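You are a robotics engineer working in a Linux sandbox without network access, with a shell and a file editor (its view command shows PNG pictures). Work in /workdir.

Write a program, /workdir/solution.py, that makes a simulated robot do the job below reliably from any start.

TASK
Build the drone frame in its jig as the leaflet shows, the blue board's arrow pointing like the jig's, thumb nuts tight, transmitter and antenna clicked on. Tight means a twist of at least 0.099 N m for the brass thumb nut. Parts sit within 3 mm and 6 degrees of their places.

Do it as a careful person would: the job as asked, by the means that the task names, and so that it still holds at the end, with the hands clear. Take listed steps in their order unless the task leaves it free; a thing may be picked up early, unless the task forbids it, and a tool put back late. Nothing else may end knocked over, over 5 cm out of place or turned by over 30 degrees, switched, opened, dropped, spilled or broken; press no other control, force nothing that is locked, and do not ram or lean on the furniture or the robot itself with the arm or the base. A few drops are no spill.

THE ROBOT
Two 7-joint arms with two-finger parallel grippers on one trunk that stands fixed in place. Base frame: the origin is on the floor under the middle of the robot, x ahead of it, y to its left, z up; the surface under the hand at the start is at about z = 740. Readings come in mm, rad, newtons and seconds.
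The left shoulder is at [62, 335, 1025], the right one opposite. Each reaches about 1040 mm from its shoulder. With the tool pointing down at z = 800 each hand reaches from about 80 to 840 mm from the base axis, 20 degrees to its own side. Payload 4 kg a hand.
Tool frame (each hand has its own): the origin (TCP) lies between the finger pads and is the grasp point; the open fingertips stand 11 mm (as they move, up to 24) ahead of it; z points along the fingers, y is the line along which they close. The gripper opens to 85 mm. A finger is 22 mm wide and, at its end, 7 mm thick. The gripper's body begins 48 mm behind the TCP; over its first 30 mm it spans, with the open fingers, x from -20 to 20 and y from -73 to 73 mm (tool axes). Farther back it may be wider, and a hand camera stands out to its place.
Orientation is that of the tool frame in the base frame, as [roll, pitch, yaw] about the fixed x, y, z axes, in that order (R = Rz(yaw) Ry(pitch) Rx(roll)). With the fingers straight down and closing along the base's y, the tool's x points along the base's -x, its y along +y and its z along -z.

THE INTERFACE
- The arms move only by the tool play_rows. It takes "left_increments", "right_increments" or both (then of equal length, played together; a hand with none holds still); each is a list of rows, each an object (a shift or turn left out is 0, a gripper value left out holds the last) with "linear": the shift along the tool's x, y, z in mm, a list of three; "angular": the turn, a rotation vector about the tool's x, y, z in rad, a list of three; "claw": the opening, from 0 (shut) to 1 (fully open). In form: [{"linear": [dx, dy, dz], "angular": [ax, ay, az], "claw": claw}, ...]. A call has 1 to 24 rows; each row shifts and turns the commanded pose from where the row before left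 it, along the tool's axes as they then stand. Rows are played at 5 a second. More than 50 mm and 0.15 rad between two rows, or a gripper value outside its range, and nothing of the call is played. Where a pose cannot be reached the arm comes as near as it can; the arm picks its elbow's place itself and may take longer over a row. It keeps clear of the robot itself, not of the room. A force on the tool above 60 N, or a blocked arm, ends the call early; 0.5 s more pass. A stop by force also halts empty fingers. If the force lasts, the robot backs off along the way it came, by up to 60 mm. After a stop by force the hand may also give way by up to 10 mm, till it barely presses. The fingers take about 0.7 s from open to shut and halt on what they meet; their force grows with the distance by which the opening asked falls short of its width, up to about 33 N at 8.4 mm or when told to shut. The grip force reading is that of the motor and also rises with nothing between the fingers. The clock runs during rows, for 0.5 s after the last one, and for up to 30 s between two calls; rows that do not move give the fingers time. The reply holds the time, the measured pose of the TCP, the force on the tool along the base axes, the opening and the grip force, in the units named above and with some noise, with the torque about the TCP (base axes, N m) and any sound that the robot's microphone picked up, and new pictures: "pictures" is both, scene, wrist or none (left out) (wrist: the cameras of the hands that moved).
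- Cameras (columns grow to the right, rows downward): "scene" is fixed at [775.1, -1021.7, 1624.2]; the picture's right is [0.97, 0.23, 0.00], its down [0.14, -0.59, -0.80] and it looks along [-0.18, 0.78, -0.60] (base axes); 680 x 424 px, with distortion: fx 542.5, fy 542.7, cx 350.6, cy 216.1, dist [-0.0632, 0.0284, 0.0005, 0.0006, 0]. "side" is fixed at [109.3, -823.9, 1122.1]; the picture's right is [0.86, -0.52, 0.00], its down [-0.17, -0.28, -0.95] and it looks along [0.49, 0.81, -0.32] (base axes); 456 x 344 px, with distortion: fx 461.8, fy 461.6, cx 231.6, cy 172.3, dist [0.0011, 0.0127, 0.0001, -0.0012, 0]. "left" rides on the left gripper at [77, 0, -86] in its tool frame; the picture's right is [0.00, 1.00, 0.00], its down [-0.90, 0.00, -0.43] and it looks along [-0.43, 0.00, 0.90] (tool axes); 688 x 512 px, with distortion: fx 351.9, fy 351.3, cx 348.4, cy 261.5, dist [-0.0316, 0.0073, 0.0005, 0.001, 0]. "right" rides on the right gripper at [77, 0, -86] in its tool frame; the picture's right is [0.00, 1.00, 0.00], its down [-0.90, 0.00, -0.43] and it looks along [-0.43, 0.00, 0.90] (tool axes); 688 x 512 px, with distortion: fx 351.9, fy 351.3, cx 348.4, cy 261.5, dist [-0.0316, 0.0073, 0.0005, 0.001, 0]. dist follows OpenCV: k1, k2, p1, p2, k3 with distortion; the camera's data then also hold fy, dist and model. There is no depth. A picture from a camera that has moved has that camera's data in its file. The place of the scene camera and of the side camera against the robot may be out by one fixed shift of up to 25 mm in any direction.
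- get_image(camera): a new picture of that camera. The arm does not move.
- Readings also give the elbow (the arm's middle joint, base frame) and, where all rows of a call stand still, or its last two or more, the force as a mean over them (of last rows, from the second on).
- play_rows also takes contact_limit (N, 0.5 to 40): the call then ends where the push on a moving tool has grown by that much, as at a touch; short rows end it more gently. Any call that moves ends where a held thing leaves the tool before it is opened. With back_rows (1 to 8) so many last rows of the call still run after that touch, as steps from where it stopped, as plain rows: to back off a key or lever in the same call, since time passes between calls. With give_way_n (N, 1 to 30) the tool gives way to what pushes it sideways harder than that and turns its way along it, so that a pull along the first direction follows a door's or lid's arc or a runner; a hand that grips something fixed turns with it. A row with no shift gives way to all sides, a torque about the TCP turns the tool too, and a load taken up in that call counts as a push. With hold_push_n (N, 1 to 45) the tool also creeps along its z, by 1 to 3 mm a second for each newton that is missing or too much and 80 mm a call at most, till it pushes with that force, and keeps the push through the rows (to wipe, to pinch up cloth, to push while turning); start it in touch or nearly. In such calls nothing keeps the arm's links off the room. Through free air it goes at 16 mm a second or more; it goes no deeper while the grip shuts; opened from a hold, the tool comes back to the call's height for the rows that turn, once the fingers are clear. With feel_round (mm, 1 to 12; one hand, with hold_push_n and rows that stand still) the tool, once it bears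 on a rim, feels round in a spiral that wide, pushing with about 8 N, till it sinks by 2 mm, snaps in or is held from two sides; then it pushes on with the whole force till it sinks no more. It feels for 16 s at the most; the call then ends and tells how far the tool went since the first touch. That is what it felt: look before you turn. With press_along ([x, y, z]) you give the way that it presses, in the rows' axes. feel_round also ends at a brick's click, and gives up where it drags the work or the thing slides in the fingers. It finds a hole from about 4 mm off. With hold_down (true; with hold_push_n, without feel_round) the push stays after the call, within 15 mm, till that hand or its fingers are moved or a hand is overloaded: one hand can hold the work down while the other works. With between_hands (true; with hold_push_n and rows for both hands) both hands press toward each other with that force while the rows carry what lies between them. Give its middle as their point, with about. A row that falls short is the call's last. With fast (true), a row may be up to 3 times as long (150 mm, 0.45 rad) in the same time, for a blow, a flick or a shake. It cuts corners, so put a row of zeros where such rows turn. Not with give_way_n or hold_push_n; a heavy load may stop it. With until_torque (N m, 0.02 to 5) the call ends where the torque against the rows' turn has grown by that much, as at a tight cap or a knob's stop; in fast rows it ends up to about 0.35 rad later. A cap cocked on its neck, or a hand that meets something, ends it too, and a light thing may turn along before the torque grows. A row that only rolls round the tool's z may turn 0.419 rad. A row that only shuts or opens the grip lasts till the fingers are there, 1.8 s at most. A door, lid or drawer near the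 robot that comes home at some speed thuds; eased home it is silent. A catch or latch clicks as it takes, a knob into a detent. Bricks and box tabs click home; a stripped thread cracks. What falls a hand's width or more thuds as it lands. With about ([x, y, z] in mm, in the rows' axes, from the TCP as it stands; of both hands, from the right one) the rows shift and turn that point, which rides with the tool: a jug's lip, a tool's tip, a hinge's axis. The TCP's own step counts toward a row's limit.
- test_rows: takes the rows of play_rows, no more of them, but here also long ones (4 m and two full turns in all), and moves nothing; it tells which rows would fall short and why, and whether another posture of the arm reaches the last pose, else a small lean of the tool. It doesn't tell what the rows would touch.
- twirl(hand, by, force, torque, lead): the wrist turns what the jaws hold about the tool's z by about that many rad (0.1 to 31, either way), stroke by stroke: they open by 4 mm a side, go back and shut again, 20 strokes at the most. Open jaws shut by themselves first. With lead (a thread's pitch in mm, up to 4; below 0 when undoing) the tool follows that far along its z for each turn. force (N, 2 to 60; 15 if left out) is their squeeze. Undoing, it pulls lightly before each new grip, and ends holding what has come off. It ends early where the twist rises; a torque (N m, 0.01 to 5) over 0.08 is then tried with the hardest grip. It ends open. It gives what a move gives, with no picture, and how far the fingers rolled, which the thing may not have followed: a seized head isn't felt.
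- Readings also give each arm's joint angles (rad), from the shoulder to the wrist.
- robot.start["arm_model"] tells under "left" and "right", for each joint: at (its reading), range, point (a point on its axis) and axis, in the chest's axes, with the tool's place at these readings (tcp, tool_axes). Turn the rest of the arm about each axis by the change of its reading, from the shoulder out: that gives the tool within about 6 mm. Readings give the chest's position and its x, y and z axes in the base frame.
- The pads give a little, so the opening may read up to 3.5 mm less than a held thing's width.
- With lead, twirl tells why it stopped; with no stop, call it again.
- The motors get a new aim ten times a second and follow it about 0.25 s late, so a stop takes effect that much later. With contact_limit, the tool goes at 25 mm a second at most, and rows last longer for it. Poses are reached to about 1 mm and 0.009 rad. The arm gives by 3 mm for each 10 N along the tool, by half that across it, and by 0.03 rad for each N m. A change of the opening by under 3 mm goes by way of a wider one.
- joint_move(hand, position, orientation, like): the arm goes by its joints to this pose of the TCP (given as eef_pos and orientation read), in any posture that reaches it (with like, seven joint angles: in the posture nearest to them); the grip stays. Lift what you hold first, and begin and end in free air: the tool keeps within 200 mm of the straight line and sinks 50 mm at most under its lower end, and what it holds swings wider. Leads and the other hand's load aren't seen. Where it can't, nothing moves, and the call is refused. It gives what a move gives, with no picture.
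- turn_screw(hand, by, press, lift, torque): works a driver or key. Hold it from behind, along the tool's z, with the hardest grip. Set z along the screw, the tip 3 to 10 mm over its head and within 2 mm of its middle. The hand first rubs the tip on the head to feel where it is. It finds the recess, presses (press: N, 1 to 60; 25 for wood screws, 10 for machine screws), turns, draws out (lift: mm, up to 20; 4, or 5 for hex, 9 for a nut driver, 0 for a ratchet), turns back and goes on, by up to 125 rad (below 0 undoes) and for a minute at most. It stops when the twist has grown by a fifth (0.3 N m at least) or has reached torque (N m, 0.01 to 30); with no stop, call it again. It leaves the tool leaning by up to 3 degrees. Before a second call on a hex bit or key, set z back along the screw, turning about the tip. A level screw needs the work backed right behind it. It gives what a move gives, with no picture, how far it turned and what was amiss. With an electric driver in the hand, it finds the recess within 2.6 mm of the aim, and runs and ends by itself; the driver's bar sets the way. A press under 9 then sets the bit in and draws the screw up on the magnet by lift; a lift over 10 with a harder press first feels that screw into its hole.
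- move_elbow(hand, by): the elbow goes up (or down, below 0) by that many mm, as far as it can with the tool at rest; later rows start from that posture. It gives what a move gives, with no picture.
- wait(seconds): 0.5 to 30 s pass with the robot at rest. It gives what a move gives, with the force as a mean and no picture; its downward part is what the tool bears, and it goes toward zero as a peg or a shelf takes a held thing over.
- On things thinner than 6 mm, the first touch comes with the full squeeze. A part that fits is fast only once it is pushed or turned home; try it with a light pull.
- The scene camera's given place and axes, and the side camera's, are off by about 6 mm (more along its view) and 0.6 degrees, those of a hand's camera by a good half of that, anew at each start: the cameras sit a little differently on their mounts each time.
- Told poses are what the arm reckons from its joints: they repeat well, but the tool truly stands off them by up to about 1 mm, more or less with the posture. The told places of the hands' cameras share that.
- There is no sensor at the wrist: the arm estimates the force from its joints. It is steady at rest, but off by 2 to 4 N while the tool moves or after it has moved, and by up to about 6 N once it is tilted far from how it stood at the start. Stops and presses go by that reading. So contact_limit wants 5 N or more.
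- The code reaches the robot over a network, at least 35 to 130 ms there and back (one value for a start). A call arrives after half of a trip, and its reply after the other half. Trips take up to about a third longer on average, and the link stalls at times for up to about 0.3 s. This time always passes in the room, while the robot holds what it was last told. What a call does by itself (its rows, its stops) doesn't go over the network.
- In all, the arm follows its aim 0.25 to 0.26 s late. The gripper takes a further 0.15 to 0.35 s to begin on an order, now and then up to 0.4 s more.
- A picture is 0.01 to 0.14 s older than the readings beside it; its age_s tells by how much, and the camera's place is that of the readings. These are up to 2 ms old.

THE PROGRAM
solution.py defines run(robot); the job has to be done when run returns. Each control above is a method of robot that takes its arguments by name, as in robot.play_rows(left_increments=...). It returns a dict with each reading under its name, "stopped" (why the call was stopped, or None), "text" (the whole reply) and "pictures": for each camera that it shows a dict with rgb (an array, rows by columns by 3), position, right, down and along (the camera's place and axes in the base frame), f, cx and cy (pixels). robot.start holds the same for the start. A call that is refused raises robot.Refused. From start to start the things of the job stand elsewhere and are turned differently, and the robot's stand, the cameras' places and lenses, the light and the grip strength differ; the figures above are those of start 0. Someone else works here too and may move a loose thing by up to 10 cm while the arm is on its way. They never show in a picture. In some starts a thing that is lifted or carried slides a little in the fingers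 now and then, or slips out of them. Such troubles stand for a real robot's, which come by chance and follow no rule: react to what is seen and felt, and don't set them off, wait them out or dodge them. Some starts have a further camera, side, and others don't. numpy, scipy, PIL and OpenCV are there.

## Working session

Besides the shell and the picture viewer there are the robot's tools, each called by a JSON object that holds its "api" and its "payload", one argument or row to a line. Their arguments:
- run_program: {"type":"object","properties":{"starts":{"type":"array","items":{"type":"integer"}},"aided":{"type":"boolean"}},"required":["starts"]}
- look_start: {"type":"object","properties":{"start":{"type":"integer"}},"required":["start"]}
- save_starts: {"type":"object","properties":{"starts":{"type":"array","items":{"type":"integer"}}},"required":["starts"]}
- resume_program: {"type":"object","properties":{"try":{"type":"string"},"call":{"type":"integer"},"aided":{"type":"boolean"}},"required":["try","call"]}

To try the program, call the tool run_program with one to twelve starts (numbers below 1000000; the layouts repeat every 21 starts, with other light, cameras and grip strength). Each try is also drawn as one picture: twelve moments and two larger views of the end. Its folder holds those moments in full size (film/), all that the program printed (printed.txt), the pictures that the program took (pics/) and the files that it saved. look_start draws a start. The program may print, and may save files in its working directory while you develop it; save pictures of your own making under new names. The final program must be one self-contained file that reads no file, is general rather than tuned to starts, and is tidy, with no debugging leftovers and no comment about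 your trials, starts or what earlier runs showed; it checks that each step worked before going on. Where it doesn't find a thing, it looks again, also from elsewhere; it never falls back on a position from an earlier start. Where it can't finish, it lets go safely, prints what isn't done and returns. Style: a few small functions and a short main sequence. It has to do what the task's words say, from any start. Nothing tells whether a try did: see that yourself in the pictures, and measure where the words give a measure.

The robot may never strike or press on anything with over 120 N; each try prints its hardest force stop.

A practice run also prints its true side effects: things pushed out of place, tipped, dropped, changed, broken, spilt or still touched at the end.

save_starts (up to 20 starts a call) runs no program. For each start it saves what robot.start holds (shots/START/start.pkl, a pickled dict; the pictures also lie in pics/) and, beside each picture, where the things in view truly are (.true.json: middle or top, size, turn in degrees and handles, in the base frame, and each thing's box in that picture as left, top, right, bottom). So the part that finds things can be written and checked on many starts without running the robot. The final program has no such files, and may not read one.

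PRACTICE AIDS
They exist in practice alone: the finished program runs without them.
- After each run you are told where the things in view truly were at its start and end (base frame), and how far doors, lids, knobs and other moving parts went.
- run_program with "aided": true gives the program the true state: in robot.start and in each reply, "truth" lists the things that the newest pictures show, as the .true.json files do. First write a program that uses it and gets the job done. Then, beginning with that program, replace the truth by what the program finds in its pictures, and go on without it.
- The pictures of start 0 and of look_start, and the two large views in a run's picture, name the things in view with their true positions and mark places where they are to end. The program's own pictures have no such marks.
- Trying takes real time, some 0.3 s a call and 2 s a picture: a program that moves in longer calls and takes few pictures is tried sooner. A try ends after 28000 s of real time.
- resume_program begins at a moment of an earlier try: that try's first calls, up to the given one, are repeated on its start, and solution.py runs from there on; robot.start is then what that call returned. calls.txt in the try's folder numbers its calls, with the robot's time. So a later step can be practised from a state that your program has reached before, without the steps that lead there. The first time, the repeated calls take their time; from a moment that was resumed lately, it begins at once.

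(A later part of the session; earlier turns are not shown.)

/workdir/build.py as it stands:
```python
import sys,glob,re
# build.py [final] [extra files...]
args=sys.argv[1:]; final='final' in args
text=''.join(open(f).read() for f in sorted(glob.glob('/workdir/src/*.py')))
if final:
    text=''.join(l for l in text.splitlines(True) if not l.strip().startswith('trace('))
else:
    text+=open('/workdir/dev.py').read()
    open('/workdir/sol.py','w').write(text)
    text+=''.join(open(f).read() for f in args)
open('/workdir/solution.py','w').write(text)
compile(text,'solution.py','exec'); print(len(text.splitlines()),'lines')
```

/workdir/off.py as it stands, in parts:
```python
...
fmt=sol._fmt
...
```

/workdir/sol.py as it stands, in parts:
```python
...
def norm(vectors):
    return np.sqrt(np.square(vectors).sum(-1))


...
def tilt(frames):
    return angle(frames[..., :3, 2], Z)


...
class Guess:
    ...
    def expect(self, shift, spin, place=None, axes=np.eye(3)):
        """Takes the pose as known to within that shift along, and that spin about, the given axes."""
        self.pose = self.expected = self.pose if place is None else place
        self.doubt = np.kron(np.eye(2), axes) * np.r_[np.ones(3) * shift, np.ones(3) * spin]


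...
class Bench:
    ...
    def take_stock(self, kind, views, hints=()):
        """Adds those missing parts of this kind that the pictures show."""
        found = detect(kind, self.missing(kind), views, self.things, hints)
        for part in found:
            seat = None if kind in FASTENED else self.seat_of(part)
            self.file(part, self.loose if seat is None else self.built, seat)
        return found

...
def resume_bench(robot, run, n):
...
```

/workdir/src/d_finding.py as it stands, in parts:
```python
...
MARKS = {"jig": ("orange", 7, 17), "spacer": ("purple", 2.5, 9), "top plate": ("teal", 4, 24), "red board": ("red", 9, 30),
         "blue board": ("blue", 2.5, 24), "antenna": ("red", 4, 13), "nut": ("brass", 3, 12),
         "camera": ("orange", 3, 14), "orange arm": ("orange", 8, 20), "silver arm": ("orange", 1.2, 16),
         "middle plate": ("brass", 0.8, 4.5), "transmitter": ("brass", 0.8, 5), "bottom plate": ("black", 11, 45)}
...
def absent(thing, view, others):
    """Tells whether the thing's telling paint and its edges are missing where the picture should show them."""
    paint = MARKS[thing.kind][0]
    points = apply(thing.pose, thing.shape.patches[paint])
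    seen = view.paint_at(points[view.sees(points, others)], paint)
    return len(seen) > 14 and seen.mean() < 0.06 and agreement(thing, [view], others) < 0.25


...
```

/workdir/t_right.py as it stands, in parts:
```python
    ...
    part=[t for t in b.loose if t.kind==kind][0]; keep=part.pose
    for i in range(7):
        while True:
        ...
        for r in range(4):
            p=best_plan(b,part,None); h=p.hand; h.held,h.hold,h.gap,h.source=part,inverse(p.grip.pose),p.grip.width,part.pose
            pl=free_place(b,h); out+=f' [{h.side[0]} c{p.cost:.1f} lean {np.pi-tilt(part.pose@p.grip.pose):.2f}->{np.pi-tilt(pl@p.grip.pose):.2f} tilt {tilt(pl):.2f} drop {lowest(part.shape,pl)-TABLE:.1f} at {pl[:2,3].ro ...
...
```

```bash
cd /workdir && export OMP_NUM_THREADS=1 OPENBLAS_NUM_THREADS=1; sed -i 's/agreement(thing, \[view\], others) < 0.25/agreement(thing, [view], others) < 0.15/' src/d_finding.py; python build.py; cat > t_det.py <<'E'
from off import *
import sys
for run in sys.argv[1:]:
    b=sol.resume_bench(None,run,0); old=b.loose; b.loose=[]; t0=time.time()
    for v in b.views: v.error.expect(0.5,0.0015)
    for kind in list(MARKS)[1:]: b.take_stock(kind,b.views)
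    diff=lambda A,B:[fmt(a) for a in A if not any(a.kind==c.kind and norm(a.middle-c.middle)<4 and abs(tilt(a.pose)-tilt(c.pose))<.3 for c in B)]
    print(run,len(b.loose),f'{time.time()-t0:.0f}s','new',diff(b.loose,old),'gone',diff(old,b.loose),flush=True)
E
(timeout 560 python t_det.py 017_start105 017_start106 017_start107 017_start110 > /tmp/p1.txt 2>&1 & timeout 560 python t_det.py 017_start111 017_start112 017_start114 016_start139 > /tmp/p2.txt 2>&1; wait); cat /tmp/p1.txt /tmp/p2.txt; sed -i 's/best_plan(b,part,None)/best_plan(b,part,[])/; s/range(7)/range(4)/' t_right.py; python t_right.py
```

```text
1556 lines
017_start105 19 19s new [] gone ['<silver arm [688.93 -97.53 739.28 y-91.9 t-0.2,-0.8]>']
017_start106 17 41s new ['<spacer [448.89 -279.96 740.77 y-159.0 t-0.2,0.2]>', '<spacer [674.83 18.51 741.20 y7.9 t-1.8,-0.2]>', '<spacer [649.25 -380.45 733.07 y-116.6 t-2.4,7.4]>', '<spacer [888.71 74.28 781.52 y41.6 t-11.5,-23.4]>', '<top plate [680.13 352.54 751.76 y87.7 t-0.2,0.3]>', '<red board [514.97 447.81 747.80 y17.9 t0.6,-0.0]>', '<blue board [348.93 456.12 735.89 y-176.8 t-1.9,-1.5]>', '<nut [345.89 -320.96 733.84 y-12.7 t-0.4,0.0]>', '<nut [482.98 -241.87 740.73 y92.5 t1.3,2.0]>', '<nut [563.41 135.32 743.18 y-141.1 t-0.2,-3.9]>', '<camera [805.20 476.39 741.15 y-151.5 t0.8,-0.7]>', '<orange arm [506.65 -100.53 736.21 y-88.1 t1.6,0.4]>', '<orange arm [608.97 -84.59 735.00 y-119.3 t1.2,1.2]>', '<silver arm [685.80 -99.39 734.11 y-93.6 t-0.2,0.1]>', '<middle plate [461.62 262.09 736.91 y173.4 t-0.2,-0.4]>', '<transmitter [706.06 458.36 741.37 y88.0 t0.3,-0.0]>', '<bottom plate [427.21 144.08 741.71 y10.3 t0.0,-4.1]>'] gone ['<spacer [401.73 -315.82 738.93 y40.2 t-0.2,0.6]>', '<spacer [710.90 -277.27 739.52 y-150.5 t0.3,-0.2]>', '<spacer [624.78 -443.39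 747.27 y12.7 t-0.2,0.9]>', '<spacer [671.07 -372.52 739.23 y-157.4 t0.1,0.3]>', '<top plate [658.97 242.13 751.88 y101.8 t0.1,-0.5]>', '<red board [469.56 373.82 751.58 y-177.8 t0.0,0.6]>', '<blue board [749.49 93.10 737.95 y-63.9 t0.4,0.5]>', '<antenna [806.11 -441.30 738.62 y-98.9 t0.3,-0.7]>', '<nut [539.89 -24.62 749.52 y77.5 t-0.3,-1.4]>', '<nut [397.03 -209.17 739.19 y72.6 t0.2,1.7]>', '<nut [637.11 -53.85 748.41 y45.0 t4.1,5.4]>', '<nut [466.07 -224.27 739.26 y137.3 t2.4,1.3]>', '<camera [781.37 183.63 739.60 y8.0 t-1.1,-0.9]>', '<orange arm [408.09 -3.75 739.54 y100.3 t0.4,0.0]>', '<orange arm [511.34 -341.33 739.48 y25.8 t0.3,-0.1]>', '<silver arm [647.01 -240.88 740.22 y-82.8 t-0.0,0.1]>', '<silver arm [349.78 -85.60 739.80 y-21.6 t-0.2,0.0]>', '<middle plate [632.88 220.54 753.96 y23.5 t-0.2,0.3]>', '<transmitter [731.54 369.61 740.00 y69.4 t0.5,-0.4]>', '<bottom plate [382.08 197.18 739.34 y-47.2 t0.7,-0.0]>']
017_start107 20 41s new ['<spacer [651.96 -375.44 738.15 y-121.6 t-0.0,0.6]>', '<spacer [453.47 -275.48 747.56 y-161.3 t0.0,0.3]>', '<spacer [673.75 25.87 746.97 y0.9 t1.8,1.1]>', '<spacer [790.69 -125.23 736.90 y154.9 t1.0,-0.9]>', '<top plate [678.36 356.06 754.56 y-92.4 t0.5,0.8]>', '<red board [514.14 451.54 751.19 y17.7 t1.3,0.6]>', '<blue board [348.24 460.59 740.05 y-177.0 t-1.6,-1.4]>', '<antenna [832.93 -114.95 738.13 y105.4 t0.3,-0.4]>', '<nut [758.39 -345.22 738.22 y-139.9 t4.7,-3.5]>', '<nut [350.37 -316.31 740.45 y133.1 t0.2,0.3]>', '<nut [487.48 -237.41 747.71 y-143.6 t1.6,2.4]>', '<nut [564.71 140.35 749.47 y-26.8 t2.8,-3.7]>', '<camera [802.32 479.63 744.08 y-151.2 t1.1,-0.3]>', '<orange arm [510.47 -97.25 739.01 y-88.0 t-0.5,0.1]>', '<orange arm [613.48 -80.77 738.33 y-119.7 t-0.9,0.1]>', '<silver arm [687.79 -95.39 739.51 y-91.7 t-0.2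,-0.6]>', '<silver arm [346.60 -54.33 739.16 y-71.1 t-0.8,2.5]>', '<middle plate [460.62 265.79 739.50 y173.3 t0.4,0.1]>', '<transmitter [704.26 461.66 744.99 y88.0 t0.9,-0.1]>', '<bottom plate [426.04 147.93 744.67 y10.2 t0.7,-3.7]>'] gone ['<spacer [669.47 -54.17 737.55 y176.3 t2.1,0.8]>', '<spacer [526.26 -269.81 738.84 y-87.6 t1.0,-0.5]>', '<spacer [335.32 -162.91 738.26 y25.2 t0.6,1.8]>', '<spacer [616.02 -232.65 746.63 y8.6 t0.8,0.9]>', '<top plate [722.46 372.15 751.24 y-91.3 t-0.4,0.7]>', '<red board [460.26 492.96 749.99 y-88.7 t0.9,0.3]>', '<blue board [722.45 472.65 738.31 y-157.9 t-8.6,-3.4]>', '<antenna [655.59 -372.56 737.31 y73.9 t0.2,-0.2]>', '<nut [445.18 -25.61 738.02 y149.3 t3.2,0.9]>', '<nut [558.93 -42.20 739.18 y-131.0 t2.1,1.2]>', '<nut [421.12 -85.57 738.81 y-163.9 t2.4,3.7]>', '<nut [595.52 -372.60 739.07 y-126.6 t0.4,3.1]>', '<camera [372.46 376.78 737.29 y101.2 t-0.6,0.1]>', '<orange arm [463.19 60.81 738.64 y90.6 t0.1,-0.0]>', '<orange arm [648.04 -321.05 739.49 y-179.8 t-0.3,0.2]>', '<silver arm [747.98 -162.86 739.73 y-6.3 t0.4,-0.2]>', '<silver arm [614.02 -78.70 739.08 y-93.7 t-0.1,0.5]>', '<middle plate [677.47 335.08 752.64 y-162.9 t-0.3,-0.2]>', '<transmitter [650.98 214.99 748.43 y-34.5 t-0.3,0.2]>', '<bottom plate [453.56 235.74 743.19 y2.1 t-0.7,-3.2]>']
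017_start110 18 51s new ['<spacer [449.50 -276.04 738.95 y-161.5 t-0.1,0.2]>', '<spacer [674.86 23.12 752.78 y4.3 t-1.6,-0.3]>', '<spacer [790.47 -126.16 740.35 y134.5 t0.7,0.7]>', '<spacer [646.95 -378.60 735.51 y81.0 t-3.0,17.6]>', '<top plate [677.26 353.37 755.64 y-92.1 t-0.3,-0.2]>', '<red board [513.36 448.66 752.77 y-71.8 t0.5,-0.0]>', '<blue board [346.67 456.71 739.75 y-176.7 t0.3,-2.0]>', '<antenna [833.03 -116.64 735.69 y-128.5 t0.8,-1.2]>', '<nut [483.59 -237.91 739.10 y66.8 t1.8,2.0]>', '<nut [563.67 137.05 751.05 y-93.4 t3.3,-2.8]>', '<nut [353.91 -319.58 741.95 y130.9 t-32.4,-78.6]>', '<nut [754.66 -348.99 735.58 y-148.9 t-22.9,27.7]>', '<camera [800.73 476.84 743.41 y-151.3 t0.3,-0.5]>', '<orange arm [611.26 -82.53 733.55 y-120.4 t0.3,-0.2]>', '<silver arm [683.85 -93.63 733.98 y-91.8 t-0.8,-0.2]>', '<middle plate [460.42 263.00 741.96 y173.7 t-0.2,-0.4]>', '<transmitter [702.92 458.44 742.88 y88.0 t-0.2,-0.3]>', '<bottom plate [426.50 144.62 746.24 y-169.4 t0.4,-3.4]>'] gone ['<spacer [349.00 -201.75 739.20 y-114.9 t0.6,0.8]>', '<spacer [406.14 -232.10 739.28 y135.0 t0.5,0.6]>', '<spacer [495.37 -399.24 739.42 y-34.6 t0.0,0.3]>', '<spacer [626.35 -298.39 747.49 y168.5 t0.2,0.5]>', '<top plate [716.31 330.59 751.23 y-88.8 t-0.1,0.3]>', '<red board [574.07 459.57 750.73 y-9.3 t0.9,-0.2]>', '<blue board [833.40 414.23 737.59 y-114.2 t1.7,0.5]>', '<antenna [696.95 -25.61 742.04 y152.0 t0.9,-0.1]>', '<nut [785.32 -181.37 739.37 y84.1 t1.8,-4.0]>', '<nut [786.20 -55.69 739.16 y163.4 t3.7,-3.4]>', '<nut [766.87 -376.84 739.71 y169.6 t3.3,-10.5]>', '<nut [511.37 -145.51 739.39 y131.5 t3.2,-2.4]>', '<camera [332.48 347.49 737.67 y-16.6 t-0.3,-0.7]>', '<orange arm [355.92 25.70 738.91 y53.8 t0.3,0.5]>', '<orange arm [612.68 -213.28 739.41 y92.6 t0.2,0.3]>', '<silver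 arm [695.02 -118.73 739.93 y-96.8 t-0.3,-0.7]>', '<silver arm [374.30 -82.84 739.24 y-17.4 t0.1,-0.1]>', '<middle plate [716.23 281.22 752.82 y104.4 t-1.7,-1.9]>', '<transmitter [632.22 441.25 749.90 y-29.5 t0.6,2.0]>', '<bottom plate [498.85 246.60 745.82 y-142.1 t5.9,0.1]>']
017_start111 20 38s new ['<antenna [745.36 -145.45 741.85 y116.5 t2.7,-0.3]>'] gone ['<antenna [744.90 -146.76 748.34 y-71.4 t-0.0,-0.0]>']
017_start112 16 41s new ['<spacer [489.99 -145.45 743.16 y102.7 t-0.0,0.0]>', '<spacer [514.46 -294.57 742.61 y-141.7 t0.2,-0.2]>', '<spacer [793.33 -368.53 741.29 y-133.0 t0.1,-0.5]>', '<spacer [629.78 -171.89 752.40 y-153.7 t1.2,0.3]>', '<top plate [673.12 147.81 752.77 y90.3 t0.8,0.6]>', '<red board [549.67 316.55 750.68 y88.5 t0.0,0.5]>', '<blue board [741.26 341.95 740.83 y-78.4 t0.8,0.2]>', '<nut [604.65 -286.21 743.48 y-99.0 t1.2,2.0]>', '<nut [512.66 -399.26 751.46 y157.8 t1.2,-1.1]>', '<orange arm [362.43 -171.91 743.21 y26.4 t-0.4,-0.5]>', '<orange arm [701.97 -224.65 744.02 y-111.1 t-0.9,1.0]>', '<silver arm [764.75 -294.44 743.06 y92.7 t0.2,-0.6]>', '<silver arm [388.46 -57.99 743.19 y-8.9 t-1.0,0.0]>', '<middle plate [546.30 169.90 752.65 y102.1 t0.3,0.5]>', '<transmitter [774.06 258.16 740.52 y131.4 t0.6,0.2]>', '<bottom plate [432.48 131.31 746.34 y-94.9 t-0.9,-13.1]>'] gone ['<spacer [581.39 -339.63 739.31 y21.2 t-0.1,0.5]>', '<spacer [496.58 -131.23 739.61 y-101.4 t0.8,-0.2]>', '<spacer [446.84 -212.89 739.04 y-51.3 t0.8,0.4]>', '<spacer [719.91 -304.11 747.33 y20.5 t-0.6,0.2]>', '<top plate [763.64 331.90 752.05 y-102.7 t-0.2,0.5]>', '<red board [522.98 498.16 750.54 y157.2 t0.9,-0.1]>', '<blue board [722.36 232.20 745.20 y-165.2 t-15.5,-4.1]>', '<antenna [781.36 89.85 739.52 y-48.6 t-0.2,-0.2]>', '<nut [804.69 29.04 739.89 y-117.0 t3.8,-1.7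]>', '<nut [782.18 -43.88 739.38 y74.9 t4.2,-2.8]>', '<nut [487.40 -340.35 739.39 y95.4 t0.9,0.6]>', '<nut [732.47 -219.17 745.58 y162.8 t-50.6,13.2]>', '<camera [826.19 486.37 737.91 y-6.7 t0.7,0.2]>', '<orange arm [623.46 -82.64 739.32 y-44.8 t-0.1,0.2]>', '<orange arm [326.88 -330.16 739.65 y53.4 t0.2,0.1]>', '<silver arm [654.90 -391.22 738.84 y19.9 t0.2,0.0]>', '<silver arm [457.72 -27.68 739.21 y140.7 t0.8,-0.0]>', '<middle plate [724.11 338.69 753.25 y-17.7 t0.1,0.0]>', '<transmitter [621.15 251.38 739.99 y-57.1 t-0.9,0.6]>', '<bottom plate [454.63 236.20 738.73 y-95.7 t-0.3,0.3]>']
017_start114 16 56s new ['<spacer [629.88 -167.90 736.38 y-159.1 t0.5,-1.7]>', '<spacer [800.42 -368.03 739.31 y-144.1 t-12.8,-5.1]>', '<spacer [521.61 -273.94 736.82 y5.9 t37.1,-17.6]>', '<spacer [473.19 -153.08 736.76 y156.4 t-25.9,34.4]>', '<red board [548.47 313.17 744.90 y88.7 t-0.4,-0.3]>', '<blue board [741.63 338.64 734.26 y-78.1 t1.4,-0.1]>', '<antenna [748.51 -145.47 743.62 y107.5 t-1.5,-0.4]>', '<nut [511.51 -395.11 735.70 y160.5 t1.7,-1.5]>', '<nut [606.87 -278.68 736.56 y72.9 t2.5,-3.8]>', '<camera [953.27 239.44 733.42 y-36.0 t-0.6,0.2]>', '<orange arm [368.37 -165.72 733.97 y23.9 t-2.9,-2.9]>', '<silver arm [771.02 -288.95 736.61 y92.6 t-1.3,-0.2]>', '<silver arm [391.03 -53.25 733.74 y-7.6 t3.9,-2.9]>', '<middle plate [546.87 166.99 748.24 y103.5 t-2.4,-0.6]>', '<transmitter [777.16 254.49 734.11 y131.3 t-0.4,-0.4]>', '<bottom plate [431.44 128.20 740.10 y-94.6 t-1.3,-13.7]>'] gone ['<spacer [383.97 -114.74 739.66 y113.8 t0.3,0.4]>', '<spacer [544.25 -190.53 739.52 y150.3 t0.0,-0.2]>', '<spacer [835.10 -143.85 738.91 y-76.3 t0.8,-0.9]>', '<spacer [758.05 -182.66 739.59 y56.4 t-0.3,-0.7]>', '<top plate [650.48 340.45 752.39 y-89.4 t-0.0,0.5]>', '<red board [484.89 452.24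 751.18 y100.1 t0.1,0.5]>', '<blue board [326.12 423.98 739.84 y-47.2 t1.5,-1.5]>', '<antenna [725.57 -85.35 737.93 y42.5 t0.3,-0.2]>', '<nut [398.86 -257.05 739.79 y159.3 t0.2,-0.6]>', '<nut [550.26 -57.53 740.44 y-79.8 t-1.4,-0.4]>', '<nut [652.44 -304.89 748.01 y-20.2 t-0.1,2.5]>', '<nut [506.66 169.46 748.52 y-68.6 t0.6,-3.2]>', '<camera [830.61 513.14 738.10 y-115.9 t0.2,-0.0]>', '<orange arm [298.40 -192.17 739.21 y-125.4 t-0.1,0.3]>', '<orange arm [362.28 43.29 739.40 y70.3 t0.0,-0.1]>', '<silver arm [666.99 -85.14 739.86 y-132.8 t-0.1,0.3]>', '<silver arm [295.34 -64.09 739.51 y15.7 t-0.1,-0.2]>', '<middle plate [730.71 413.34 747.01 y176.9 t-14.6,0.7]>', '<transmitter [433.38 215.60 740.43 y130.7 t-0.6,0.9]>', '<bottom plate [400.46 320.38 747.41 y16.8 t-0.2,-5.8]>']
016_start139 16 69s new ['<spacer [514.77 -296.71 735.71 y-164.5 t-0.0,-0.4]>', '<spacer [490.38 -147.26 735.13 y37.9 t-0.1,-0.1]>', '<spacer [797.53 -370.27 734.10 y-139.2 t-0.1,-0.7]>', '<spacer [630.88 -172.87 742.02 y20.6 t0.8,-0.8]>', '<red board [547.46 316.45 740.31 y88.9 t-0.1,0.1]>', '<blue board [743.62 339.36 735.37 y-78.1 t-5.3,1.3]>', '<antenna [745.29 -148.97 742.98 y162.9 t-0.3,-0.4]>', '<nut [605.42 -287.92 735.32 y110.2 t0.1,0.0]>', '<nut [512.92 -401.14 744.22 y117.0 t0.7,-1.7]>', '<nut [741.84 -153.27 748.33 y66.9 t-24.6,19.1]>', '<orange arm [362.86 -173.40 734.97 y26.3 t-0.5,-0.6]>', '<orange arm [703.48 -226.15 735.96 y-111.4 t-0.7,-0.1]>', '<silver arm [768.69 -295.49 736.46 y92.4 t-0.2,-0.5]>', '<silver arm [389.29 -59.57 734.95 y-9.1 t-1.2,-0.3]>', '<middle plate [544.28 169.26 741.49 y102.4 t0.3,0.4]>', '<transmitter [779.28 257.96 732.12 y131.8 t0.4,0.1]>'] gone ['<spacer [422.64 -385.51 739.00 y72.3 t0.0,0.9]>', '<spacer [441.88 -240.70 739.09 y167.6 t0.5,0.4]>', '<spacer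 [744.71 -252.94 738.77 y66.0 t1.4,0.0]>', '<spacer [475.37 -90.83 739.01 y91.2 t0.8,0.2]>', '<top plate [725.61 291.46 752.83 y-88.9 t0.0,0.1]>', '<red board [552.86 466.00 751.18 y-12.2 t1.0,0.5]>', '<blue board [595.37 372.30 738.79 y-101.5 t-0.2,-1.1]>', '<antenna [368.76 -260.31 739.02 y176.8 t-0.0,-0.1]>', '<nut [507.73 -235.51 739.20 y-145.3 t0.9,-1.2]>', '<nut [884.13 -194.54 740.26 y-8.6 t-0.4,-1.8]>', '<nut [731.43 -342.46 747.86 y-88.6 t-4.1,1.5]>', '<nut [470.48 -351.82 739.52 y-79.1 t1.0,3.2]>', '<camera [884.68 393.04 739.21 y157.7 t0.3,-0.5]>', '<orange arm [385.44 60.77 739.01 y-46.1 t-0.5,0.4]>', '<orange arm [415.87 120.89 739.18 y12.4 t0.2,-0.1]>', '<silver arm [792.79 -172.70 739.93 y170.2 t-0.3,0.2]>', '<silver arm [594.83 -228.91 739.34 y67.9 t0.3,-0.2]>', '<middle plate [647.30 250.24 752.15 y76.9 t2.0,0.2]>', '<transmitter [409.99 484.56 739.73 y105.1 t0.9,1.1]>', '<bottom plate [440.14 295.60 745.38 y-158.0 t1.8,-4.3]>']
antenna [579. 386.] top -128: [r c6.2 lean 0.60->0.83 tilt 0.09 drop -0.0 at [397. -49.]] 1.3s
antenna [ 615. -348.] top 91: [r c5.3 lean 0.40->1.05 tilt 0.07 drop 0.0 at [422.  49.]] 0.7s
antenna [392. -84.] top -107: [l c5.1 lean 0.40->1.05 tilt 0.07 drop 0.0 at [422.  51.]] 0.1s
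antenna [ 748. -164.] top -5: [r c9.7 lean 0.20->0.42 tilt 1.30 drop -0.0 at [422.  46.]] [r c6.6 lean 0.40->1.05 tilt 0.10 drop 0.0 at [422.  49.]] 0.3s
spacer [428. 426.] top 6: [l c5.9 lean 0.60->0.97 tilt 0.00 drop 0.0 at [420.  50.]] 0.2s
spacer [666. 270.] top 41: [l c9.7 lean 0.00->0.27 tilt 1.30 drop 0.3 at [407. -41.]] [l c5.4 lean 0.40->1.05 tilt 0.10 drop 0.0 at [419.  49.]] 0.3s
spacer [365.  46.] top -15: [l c9.9 lean 0.00->0.27 tilt 1.30 drop 1.3 at [406. -41.]] [l c5.9 lean 0.40->1.05 tilt 0.10 drop 0.1 at [419.  49.]] 0.3s
spacer [413. 310.] top 66: [l c5.4 lean 0.60->0.97 tilt 0.00 drop 0.0 at [395. -50.]] 0.1s
nut [428. 277.] top -111: [l c6.2 lean 0.40->1.05 tilt 0.12 drop 6.4 at [420.  -1.]] 0.1s
nut [771. 336.] top 135: [l c10.8 lean 0.60->0.97 tilt 0.00 drop 8.6 at [420.   0.]] 0.2s
nut [ 476. -390.] top 52: [r c5.3 lean 0.60->0.97 tilt 0.00 drop 8.6 at [420.  25.]] 0.2s
nut [ 763. -166.] top -102: [r c5.6 lean 0.40->1.05 tilt 0.12 drop 6.3 at [420.  25.]] 0.1s
nut [749. 419.] top -126: [l c11.8 lean 0.60->1.05 tilt 1.49 drop 10.6 at [350. -72.]] [l c6.4 lean 0.20->1.05 tilt 0.30 drop 4.8 at [371.  26.]] 0.3s
nut [680. 381.] top 118: [l c12.1 lean 0.40->1.05 tilt 1.69 drop 8.5 at [350. -73.]] [l c6.5 lean 0.20->1.05 tilt 0.30 drop 4.5 at [396.   1.]] 0.3s
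nut [ 673. -191.] top 97: [r c11.4 lean 0.60->1.05 tilt 1.49 drop 10.4 at [399. -28.]] [r c5.5 lean 0.40->1.05 tilt 0.10 drop 6.4 at [420.   0.]] 0.2s
nut [ 762. -347.] top 117: [r c11.4 lean 0.80->1.04 tilt 1.30 drop 10.8 at [325.  73.]] [r c6.6 lean 0.20->1.05 tilt 0.30 drop 4.8 at [496. -76.]] 0.3s
camera [413. -64.] top -178: [l c5.9 lean 0.40->1.05 tilt 0.12 drop 0.2 at [ 385. -129.]] 0.2s
camera [661. -67.] top 81: [l c5.6 lean 0.40->1.05 tilt 0.12 drop 0.2 at [ 385. -129.]] 0.2s
camera [ 603. -233.] top 179: [l c6.3 lean 0.40->1.05 tilt 0.12 drop 0.2 at [ 385. -129.]] 0.2s
camera [ 448. -186.] top -154: [l c5.5 lean 0.40->1.05 tilt 0.12 drop 0.2 at [ 385. -129.]] 0.2s
```

```bash
cd /workdir && ls && wc -l src/* dev.py && cat build.py
```

```text
at
build.py
cam0.py
crop.py
dev.py
dims.py
dims0.pkl
dims1.pkl
dims2.pkl
dims2.py
dims3.py
dims4.py
e1.py
ed.py
griprect.py
lg
lib0.py
mont.py
off.py
p_click.py
p_resume.py
p_stress.py
p_survey.py
pfit.py
pics
pv
rect.py
rs
runs
sheet.py
shots
sol.py
solution.py
src
src_016
src_017
start0
t_absent.py
t_again.py
t_bias.py
t_cal.py
t_cal2.py
t_det.py
t_held.py
t_jig.py
t_nut.py
t_ov.py
t_ov2.py
t_pins.py
t_plan.py
t_right.py
t_top.py
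t_z.py
truth.py
view
  243 src/a_geometry.py
   87 src/b_parts.py
  187 src/c_vision.py
  206 src/d_finding.py
  191 src/e_hand.py
  163 src/f_bench.py
  161 src/g_planning.py
  252 src/h_handling.py
   66 dev.py
 1556 total
import sys,glob,re
# build.py [final] [extra files...]
args=sys.argv[1:]; final='final' in args
text=''.join(open(f).read() for f in sorted(glob.glob('/workdir/src/*.py')))
if final:
    text=''.join(l for l in text.splitlines(True) if not l.strip().startswith('trace('))
else:
    text+=open('/workdir/dev.py').read()
    open('/workdir/sol.py','w').write(text)
    text+=''.join(open(f).read() for f in args)
open('/workdir/solution.py','w').write(text)
compile(text,'solution.py','exec'); print(len(text.splitlines()),'lines')
```

```bash
cd /workdir && cat dev.py && cat t_det.py t_plan.py p_stress.py p_resume.py
```

```text
import pickle as _pk, time as _time, sys as _sys
_LOG = []
_N = [0, 0.0]
def _fmt(a):
    if isinstance(a, Thing):
        return f"<{a.kind} {_fmt(a.pose)}>"
    if isinstance(a, np.ndarray) and a.shape == (4, 4):
        if a[2, 2] < -0.2:
            t = attitude(a); return f"[{t[0]:.2f} {t[1]:.2f} {t[2]:.2f} y{np.degrees(t[3]):.1f} l{np.degrees(t[4]):.1f},{np.degrees(t[5]):.1f}]"
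        l = swing(Z, a[:3, 2]); b = turn(-l) @ a
        return f"[{a[0,3]:.2f} {a[1,3]:.2f} {a[2,3]:.2f} y{np.degrees(np.arctan2(b[1,0],b[0,0])):.1f} t{np.degrees(l[0]):.1f},{np.degrees(l[1]):.1f}]"
    if isinstance(a, np.ndarray) and a.shape == (6,):
        return "(" + " ".join(f"{v:.2f}" for v in np.r_[a[:3], np.degrees(a[3:])]) + ")"
    if isinstance(a, np.ndarray):
        return str(np.round(a, 2).tolist())
    if isinstance(a, (float, np.floating)):
        return f"{a:.2f}"
    if isinstance(a, (list, tuple)):
        return "[" + ", ".join(_fmt(v) for v in a) + "]"
    return str(a)
def trace(what, *args):
    if what == "play":
        h, n, o = args; r = h.reply; _N[1] = r["time"]
        extra = {k: v for k, v in r.items() if not k.startswith(("left_", "right_", "chest", "left joints allow", "right joints allow")) and k not in ("text", "time", "pictures", "truth", "stopped")}
        o = {k: v for k, v in o.items() if k != "press_along"}
        line = f"   . {h.side[0]} {n} {o or ''} {_fmt(h.tool)} e{_fmt(difference(h.tool, h.aim))} g{h.gap} F{h.force.tolist()} q{np.round(h.joints,1).tolist()} {r['stopped'] or ''} {extra or ''}"
    elif what == "picture":
        h, p = args; _N[0] += 1
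        with open(f"v{_N[0]:03d}.pkl", "wb") as f:
            q = dict(p); q["rgb"] = cv2.imencode(".png", p["rgb"])[1]
            _pk.dump(dict(picture=q, side=h.side, gap=h.gap, tool=h.tool, mount=h.mount, mounting=h.mounting.pose, grey=getattr(h, 'grey', None)), f)
        line = f"   # picture {_N[0]}"
    elif what == "step":
        b, kind = args; n = len(b.built)
        pack = lambda ts: [(t.kind, t.pose, t.seat) for t in ts]
        _pk.dump(dict(time=_N[1], pic=_N[0], home=b.home, **dict(zip(['origin'], _N[2:])), fixed=pack(b.fixed), built=pack(b.built), loose=pack(b.loose),
                      hands=[{k: getattr(h, k) for k in ("aim", "claw", "fence", "edge", "mount", "grey", "shoulder", "sense", "rest")} | dict(mounting=h.mounting.pose) for h in b.hands]), open(f"s{_N[1]:06.1f}.pkl", "wb"))
        import os, shutil
        if not os.path.exists(f"state{n:02d}.pkl"):
            shutil.copy(f"s{_N[1]:06.1f}.pkl", f"state{n:02d}.pkl")
        line = f"STEP {n} {kind} cpu {_time.process_time():.0f}"
    else:
        line = what + " " + " ".join(_fmt(a) for a in args)
    with open("log.txt", "a") as f:
        f.write(f"{_N[1]:7.1f} {line}\n")


def resume_bench(robot, run, n):
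    import glob
    d = _pk.load(open(f"/workdir/runs/{run}/state{n:02d}.pkl" if isinstance(n, int) else [f for f in sorted(glob.glob(f"/workdir/runs/{run}/s[0-9]*.pkl")) if float(f[-10:-4]) <= n][-1], "rb")); b = Bench.__new__(Bench); b.hands = []
    for side, s in zip(("left", "right"), d["hands"]):
        h = Hand.__new__(Hand); h.edge = 690 if side == "left" else 440; h.__dict__.update(s); h.robot, h.side, h.held, h.hold, h.heard, h.stuck, h.posture = robot, side, None, None, "", False, np.array([0, .4, 0, 1.4, 0, 1.4, 0])
        h.mounting = Guess(s["mounting"], 1e-4, 1e-6); b.hands.append(h)
        if robot:
            h.note(robot.start if "left_eef_pos" in robot.start else robot.wait(seconds=0.5)); h.aim = h.tool
    def thing(k, p, seat):
        t = Thing(k, p); t.seat = seat; return t
    b.fixed, b.built, b.loose = ([thing(*a) for a in d[k]] for k in ("fixed", "built", "loose"))
    b.jig, b.home, b.views, b.astray, b.tried = b.fixed[0], d["home"], [], [], []
    _N.append(d.get("origin", run))
    for i in [*range(1, 10), *range(13, 22)]:
        v = _pk.load(open(f"/workdir/runs/{_N[2]}/v{i:03d}.pkl", "rb")); p = v["picture"]; p["rgb"] = cv2.imdecode(p["rgb"], 1)
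        h = b.hands[v["side"] == "right"]; g = getattr(h, "gap", 85), getattr(h, "tool", h.aim); h.gap, h.tool = v["gap"], v.get("tool", camera_pose(p) @ inverse(h.mount)); b.views.append(View(h, p)); h.gap, h.tool = g
    return b
from off import *
import sys
for run in sys.argv[1:]:
    b=sol.resume_bench(None,run,0); old=b.loose; b.loose=[]; t0=time.time()
    for v in b.views: v.error.expect(0.5,0.0015)
    for kind in list(MARKS)[1:]: b.take_stock(kind,b.views)
    diff=lambda A,B:[fmt(a) for a in A if not any(a.kind==c.kind and norm(a.middle-c.middle)<4 and abs(tilt(a.pose)-tilt(c.pose))<.3 for c in B)]
    print(run,len(b.loose),f'{time.time()-t0:.0f}s','new',diff(b.loose,old),'gone',diff(old,b.loose),flush=True)
from off import *
import sys
def bench_of(s):
    if '_' in s:
        b=sol.resume_bench(None,s,0)
    else:
        vs,_=surveyed2(int(s)); k=[Thing(*a) for a in pickle.load(open(f'view/known{s}.pkl','rb'))]
        b=Bench.__new__(Bench); b.hands=[vs[0].hand,vs[9].hand]; b.views=vs[:18]; b.jig=k[0]; b.fixed=k[:2]; b.loose=k[2:]; b.built=[]; b.astray=[]; b.tried=[]
    for h in b.hands: h.rest=h.tool=upright((500,1.5*h.shoulder[1],940),0); h.fence=b.fixed[1].pose[0,3]-45
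    return b
for s in sys.argv[1:]:
    b=bench_of(s); out=[]; t0=time.time()
    for kind,seat in STEPS:
        for _ in range(8):
            part=min((p for p in b.loose if p.kind==kind),key=lambda part: norm(part.middle - b.jig.middle),default=None)
            if not part: out.append('NONE '+kind); break
            hin=in_the_way(b) or lying_on(b,part); p=hin or part; t1=time.time()
            try: plan=best_plan(b,p,[] if hin else ways_round(kind,seat))
            except Failed as e: out.append('FAIL '+p.kind); b.loose.remove(p); break
            lean=np.pi-tilt(p.pose@plan.grip.pose)
            if plan.cost>2.5 or hin: out.append(f"{p.kind[:3]}{'!' if hin else ''} {plan.hand.side[0]}{plan.cost:.1f}"+(f" l{lean:.1f}" if lean>.15 else '')+(f' {time.time()-t1:.0f}s' if time.time()-t1>3 else ''))
            if plan.seat is not None:
                b.file(p,b.built,plan.seat); p.pose=b.frame@plan.seat; break
            plan.hand.held,plan.hand.hold,plan.hand.gap,plan.hand.source=p,inverse(plan.grip.pose),plan.grip.width,p.pose
            p.pose=free_place(b,plan.hand); out[-1]+=f">{p.middle[0]:.0f},{p.middle[1]:.0f}"
    print(s[-3:],'; '.join(out),f'[{time.time()-t0:.0f}s]',flush=True)


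# practice only: lets parts fall on purpose, to try the recovery
_R, _travel, _tighten, _seen = [], Hand.travel, tighten, {}
P_FIRST, P_LATER = 0.65, 0.1
def _travel2(self, goal):
    if not _R:
        _R.append(np.random.default_rng(int(_time.time()) + int(abs(self.tool[0, 3] * 1000))))
    if not self.held:
        return _travel(self, goal)
    n = _seen[_STEP[0]] = _seen.get(_STEP[0], 0) + 1
    if _R[0].random() > (P_FIRST if n == 1 else P_LATER):
        return _travel(self, goal)
    def cut(poses, **o):
        del self.play
        poses = poses + [poses[-1]] * 5
        k = int(_R[0].integers(3, len(poses) - 2)); poses = poses[:k + 3]
        if len(poses) > 24:
            self.play(poses[:-24]); poses = poses[-24:]
        rows = []
        for i, g in enumerate(poses):
            step, self.aim = difference(inverse(self.aim) @ g, pose()), g
            rows.append({"linear": step[:3].round(4).tolist(), "angular": step[3:].round(6).tolist(), "claw": self.claw if i < len(poses) - 3 else min((self.gap + 9) / 85, 1)})
        self.note(self.robot.play_rows(**{f"{self.side}_increments": rows})); trace("play", self, len(rows), {})
        trace("DROP", self.held)
        self.claw, self.held = rows[-1]["claw"], None
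        raise Failed("practice drop")
    self.play = cut
    return _travel(self, goal)
Hand.travel = _travel2
_STEP, _build_in = [0], build_in
def build_in(bench, kind, seat):
    _STEP[0] = len(bench.built)
    return _build_in(bench, kind, seat)
def tighten(hand, seat):
    if _STEP[0] == 15:
        return _tighten(hand, seat)
    hand.held = None
    hand.call("twirl", by=2, lead=LEAD)


def run(robot):
    bench = resume_bench(robot, RUN, STEP)
    bench.loose = [t for t in bench.loose if t.middle[1] > -bench.hands[1].edge]
    bench.take_stock("transmitter", bench.views)
    try:
        for kind, seat in STEPS[STEP:LAST]:
            trace("step", bench, kind)
            build_in(bench, kind, seat)
    except (Failed, SystemExit) as trouble:
        print("stopped", trouble, len(bench.built))
```

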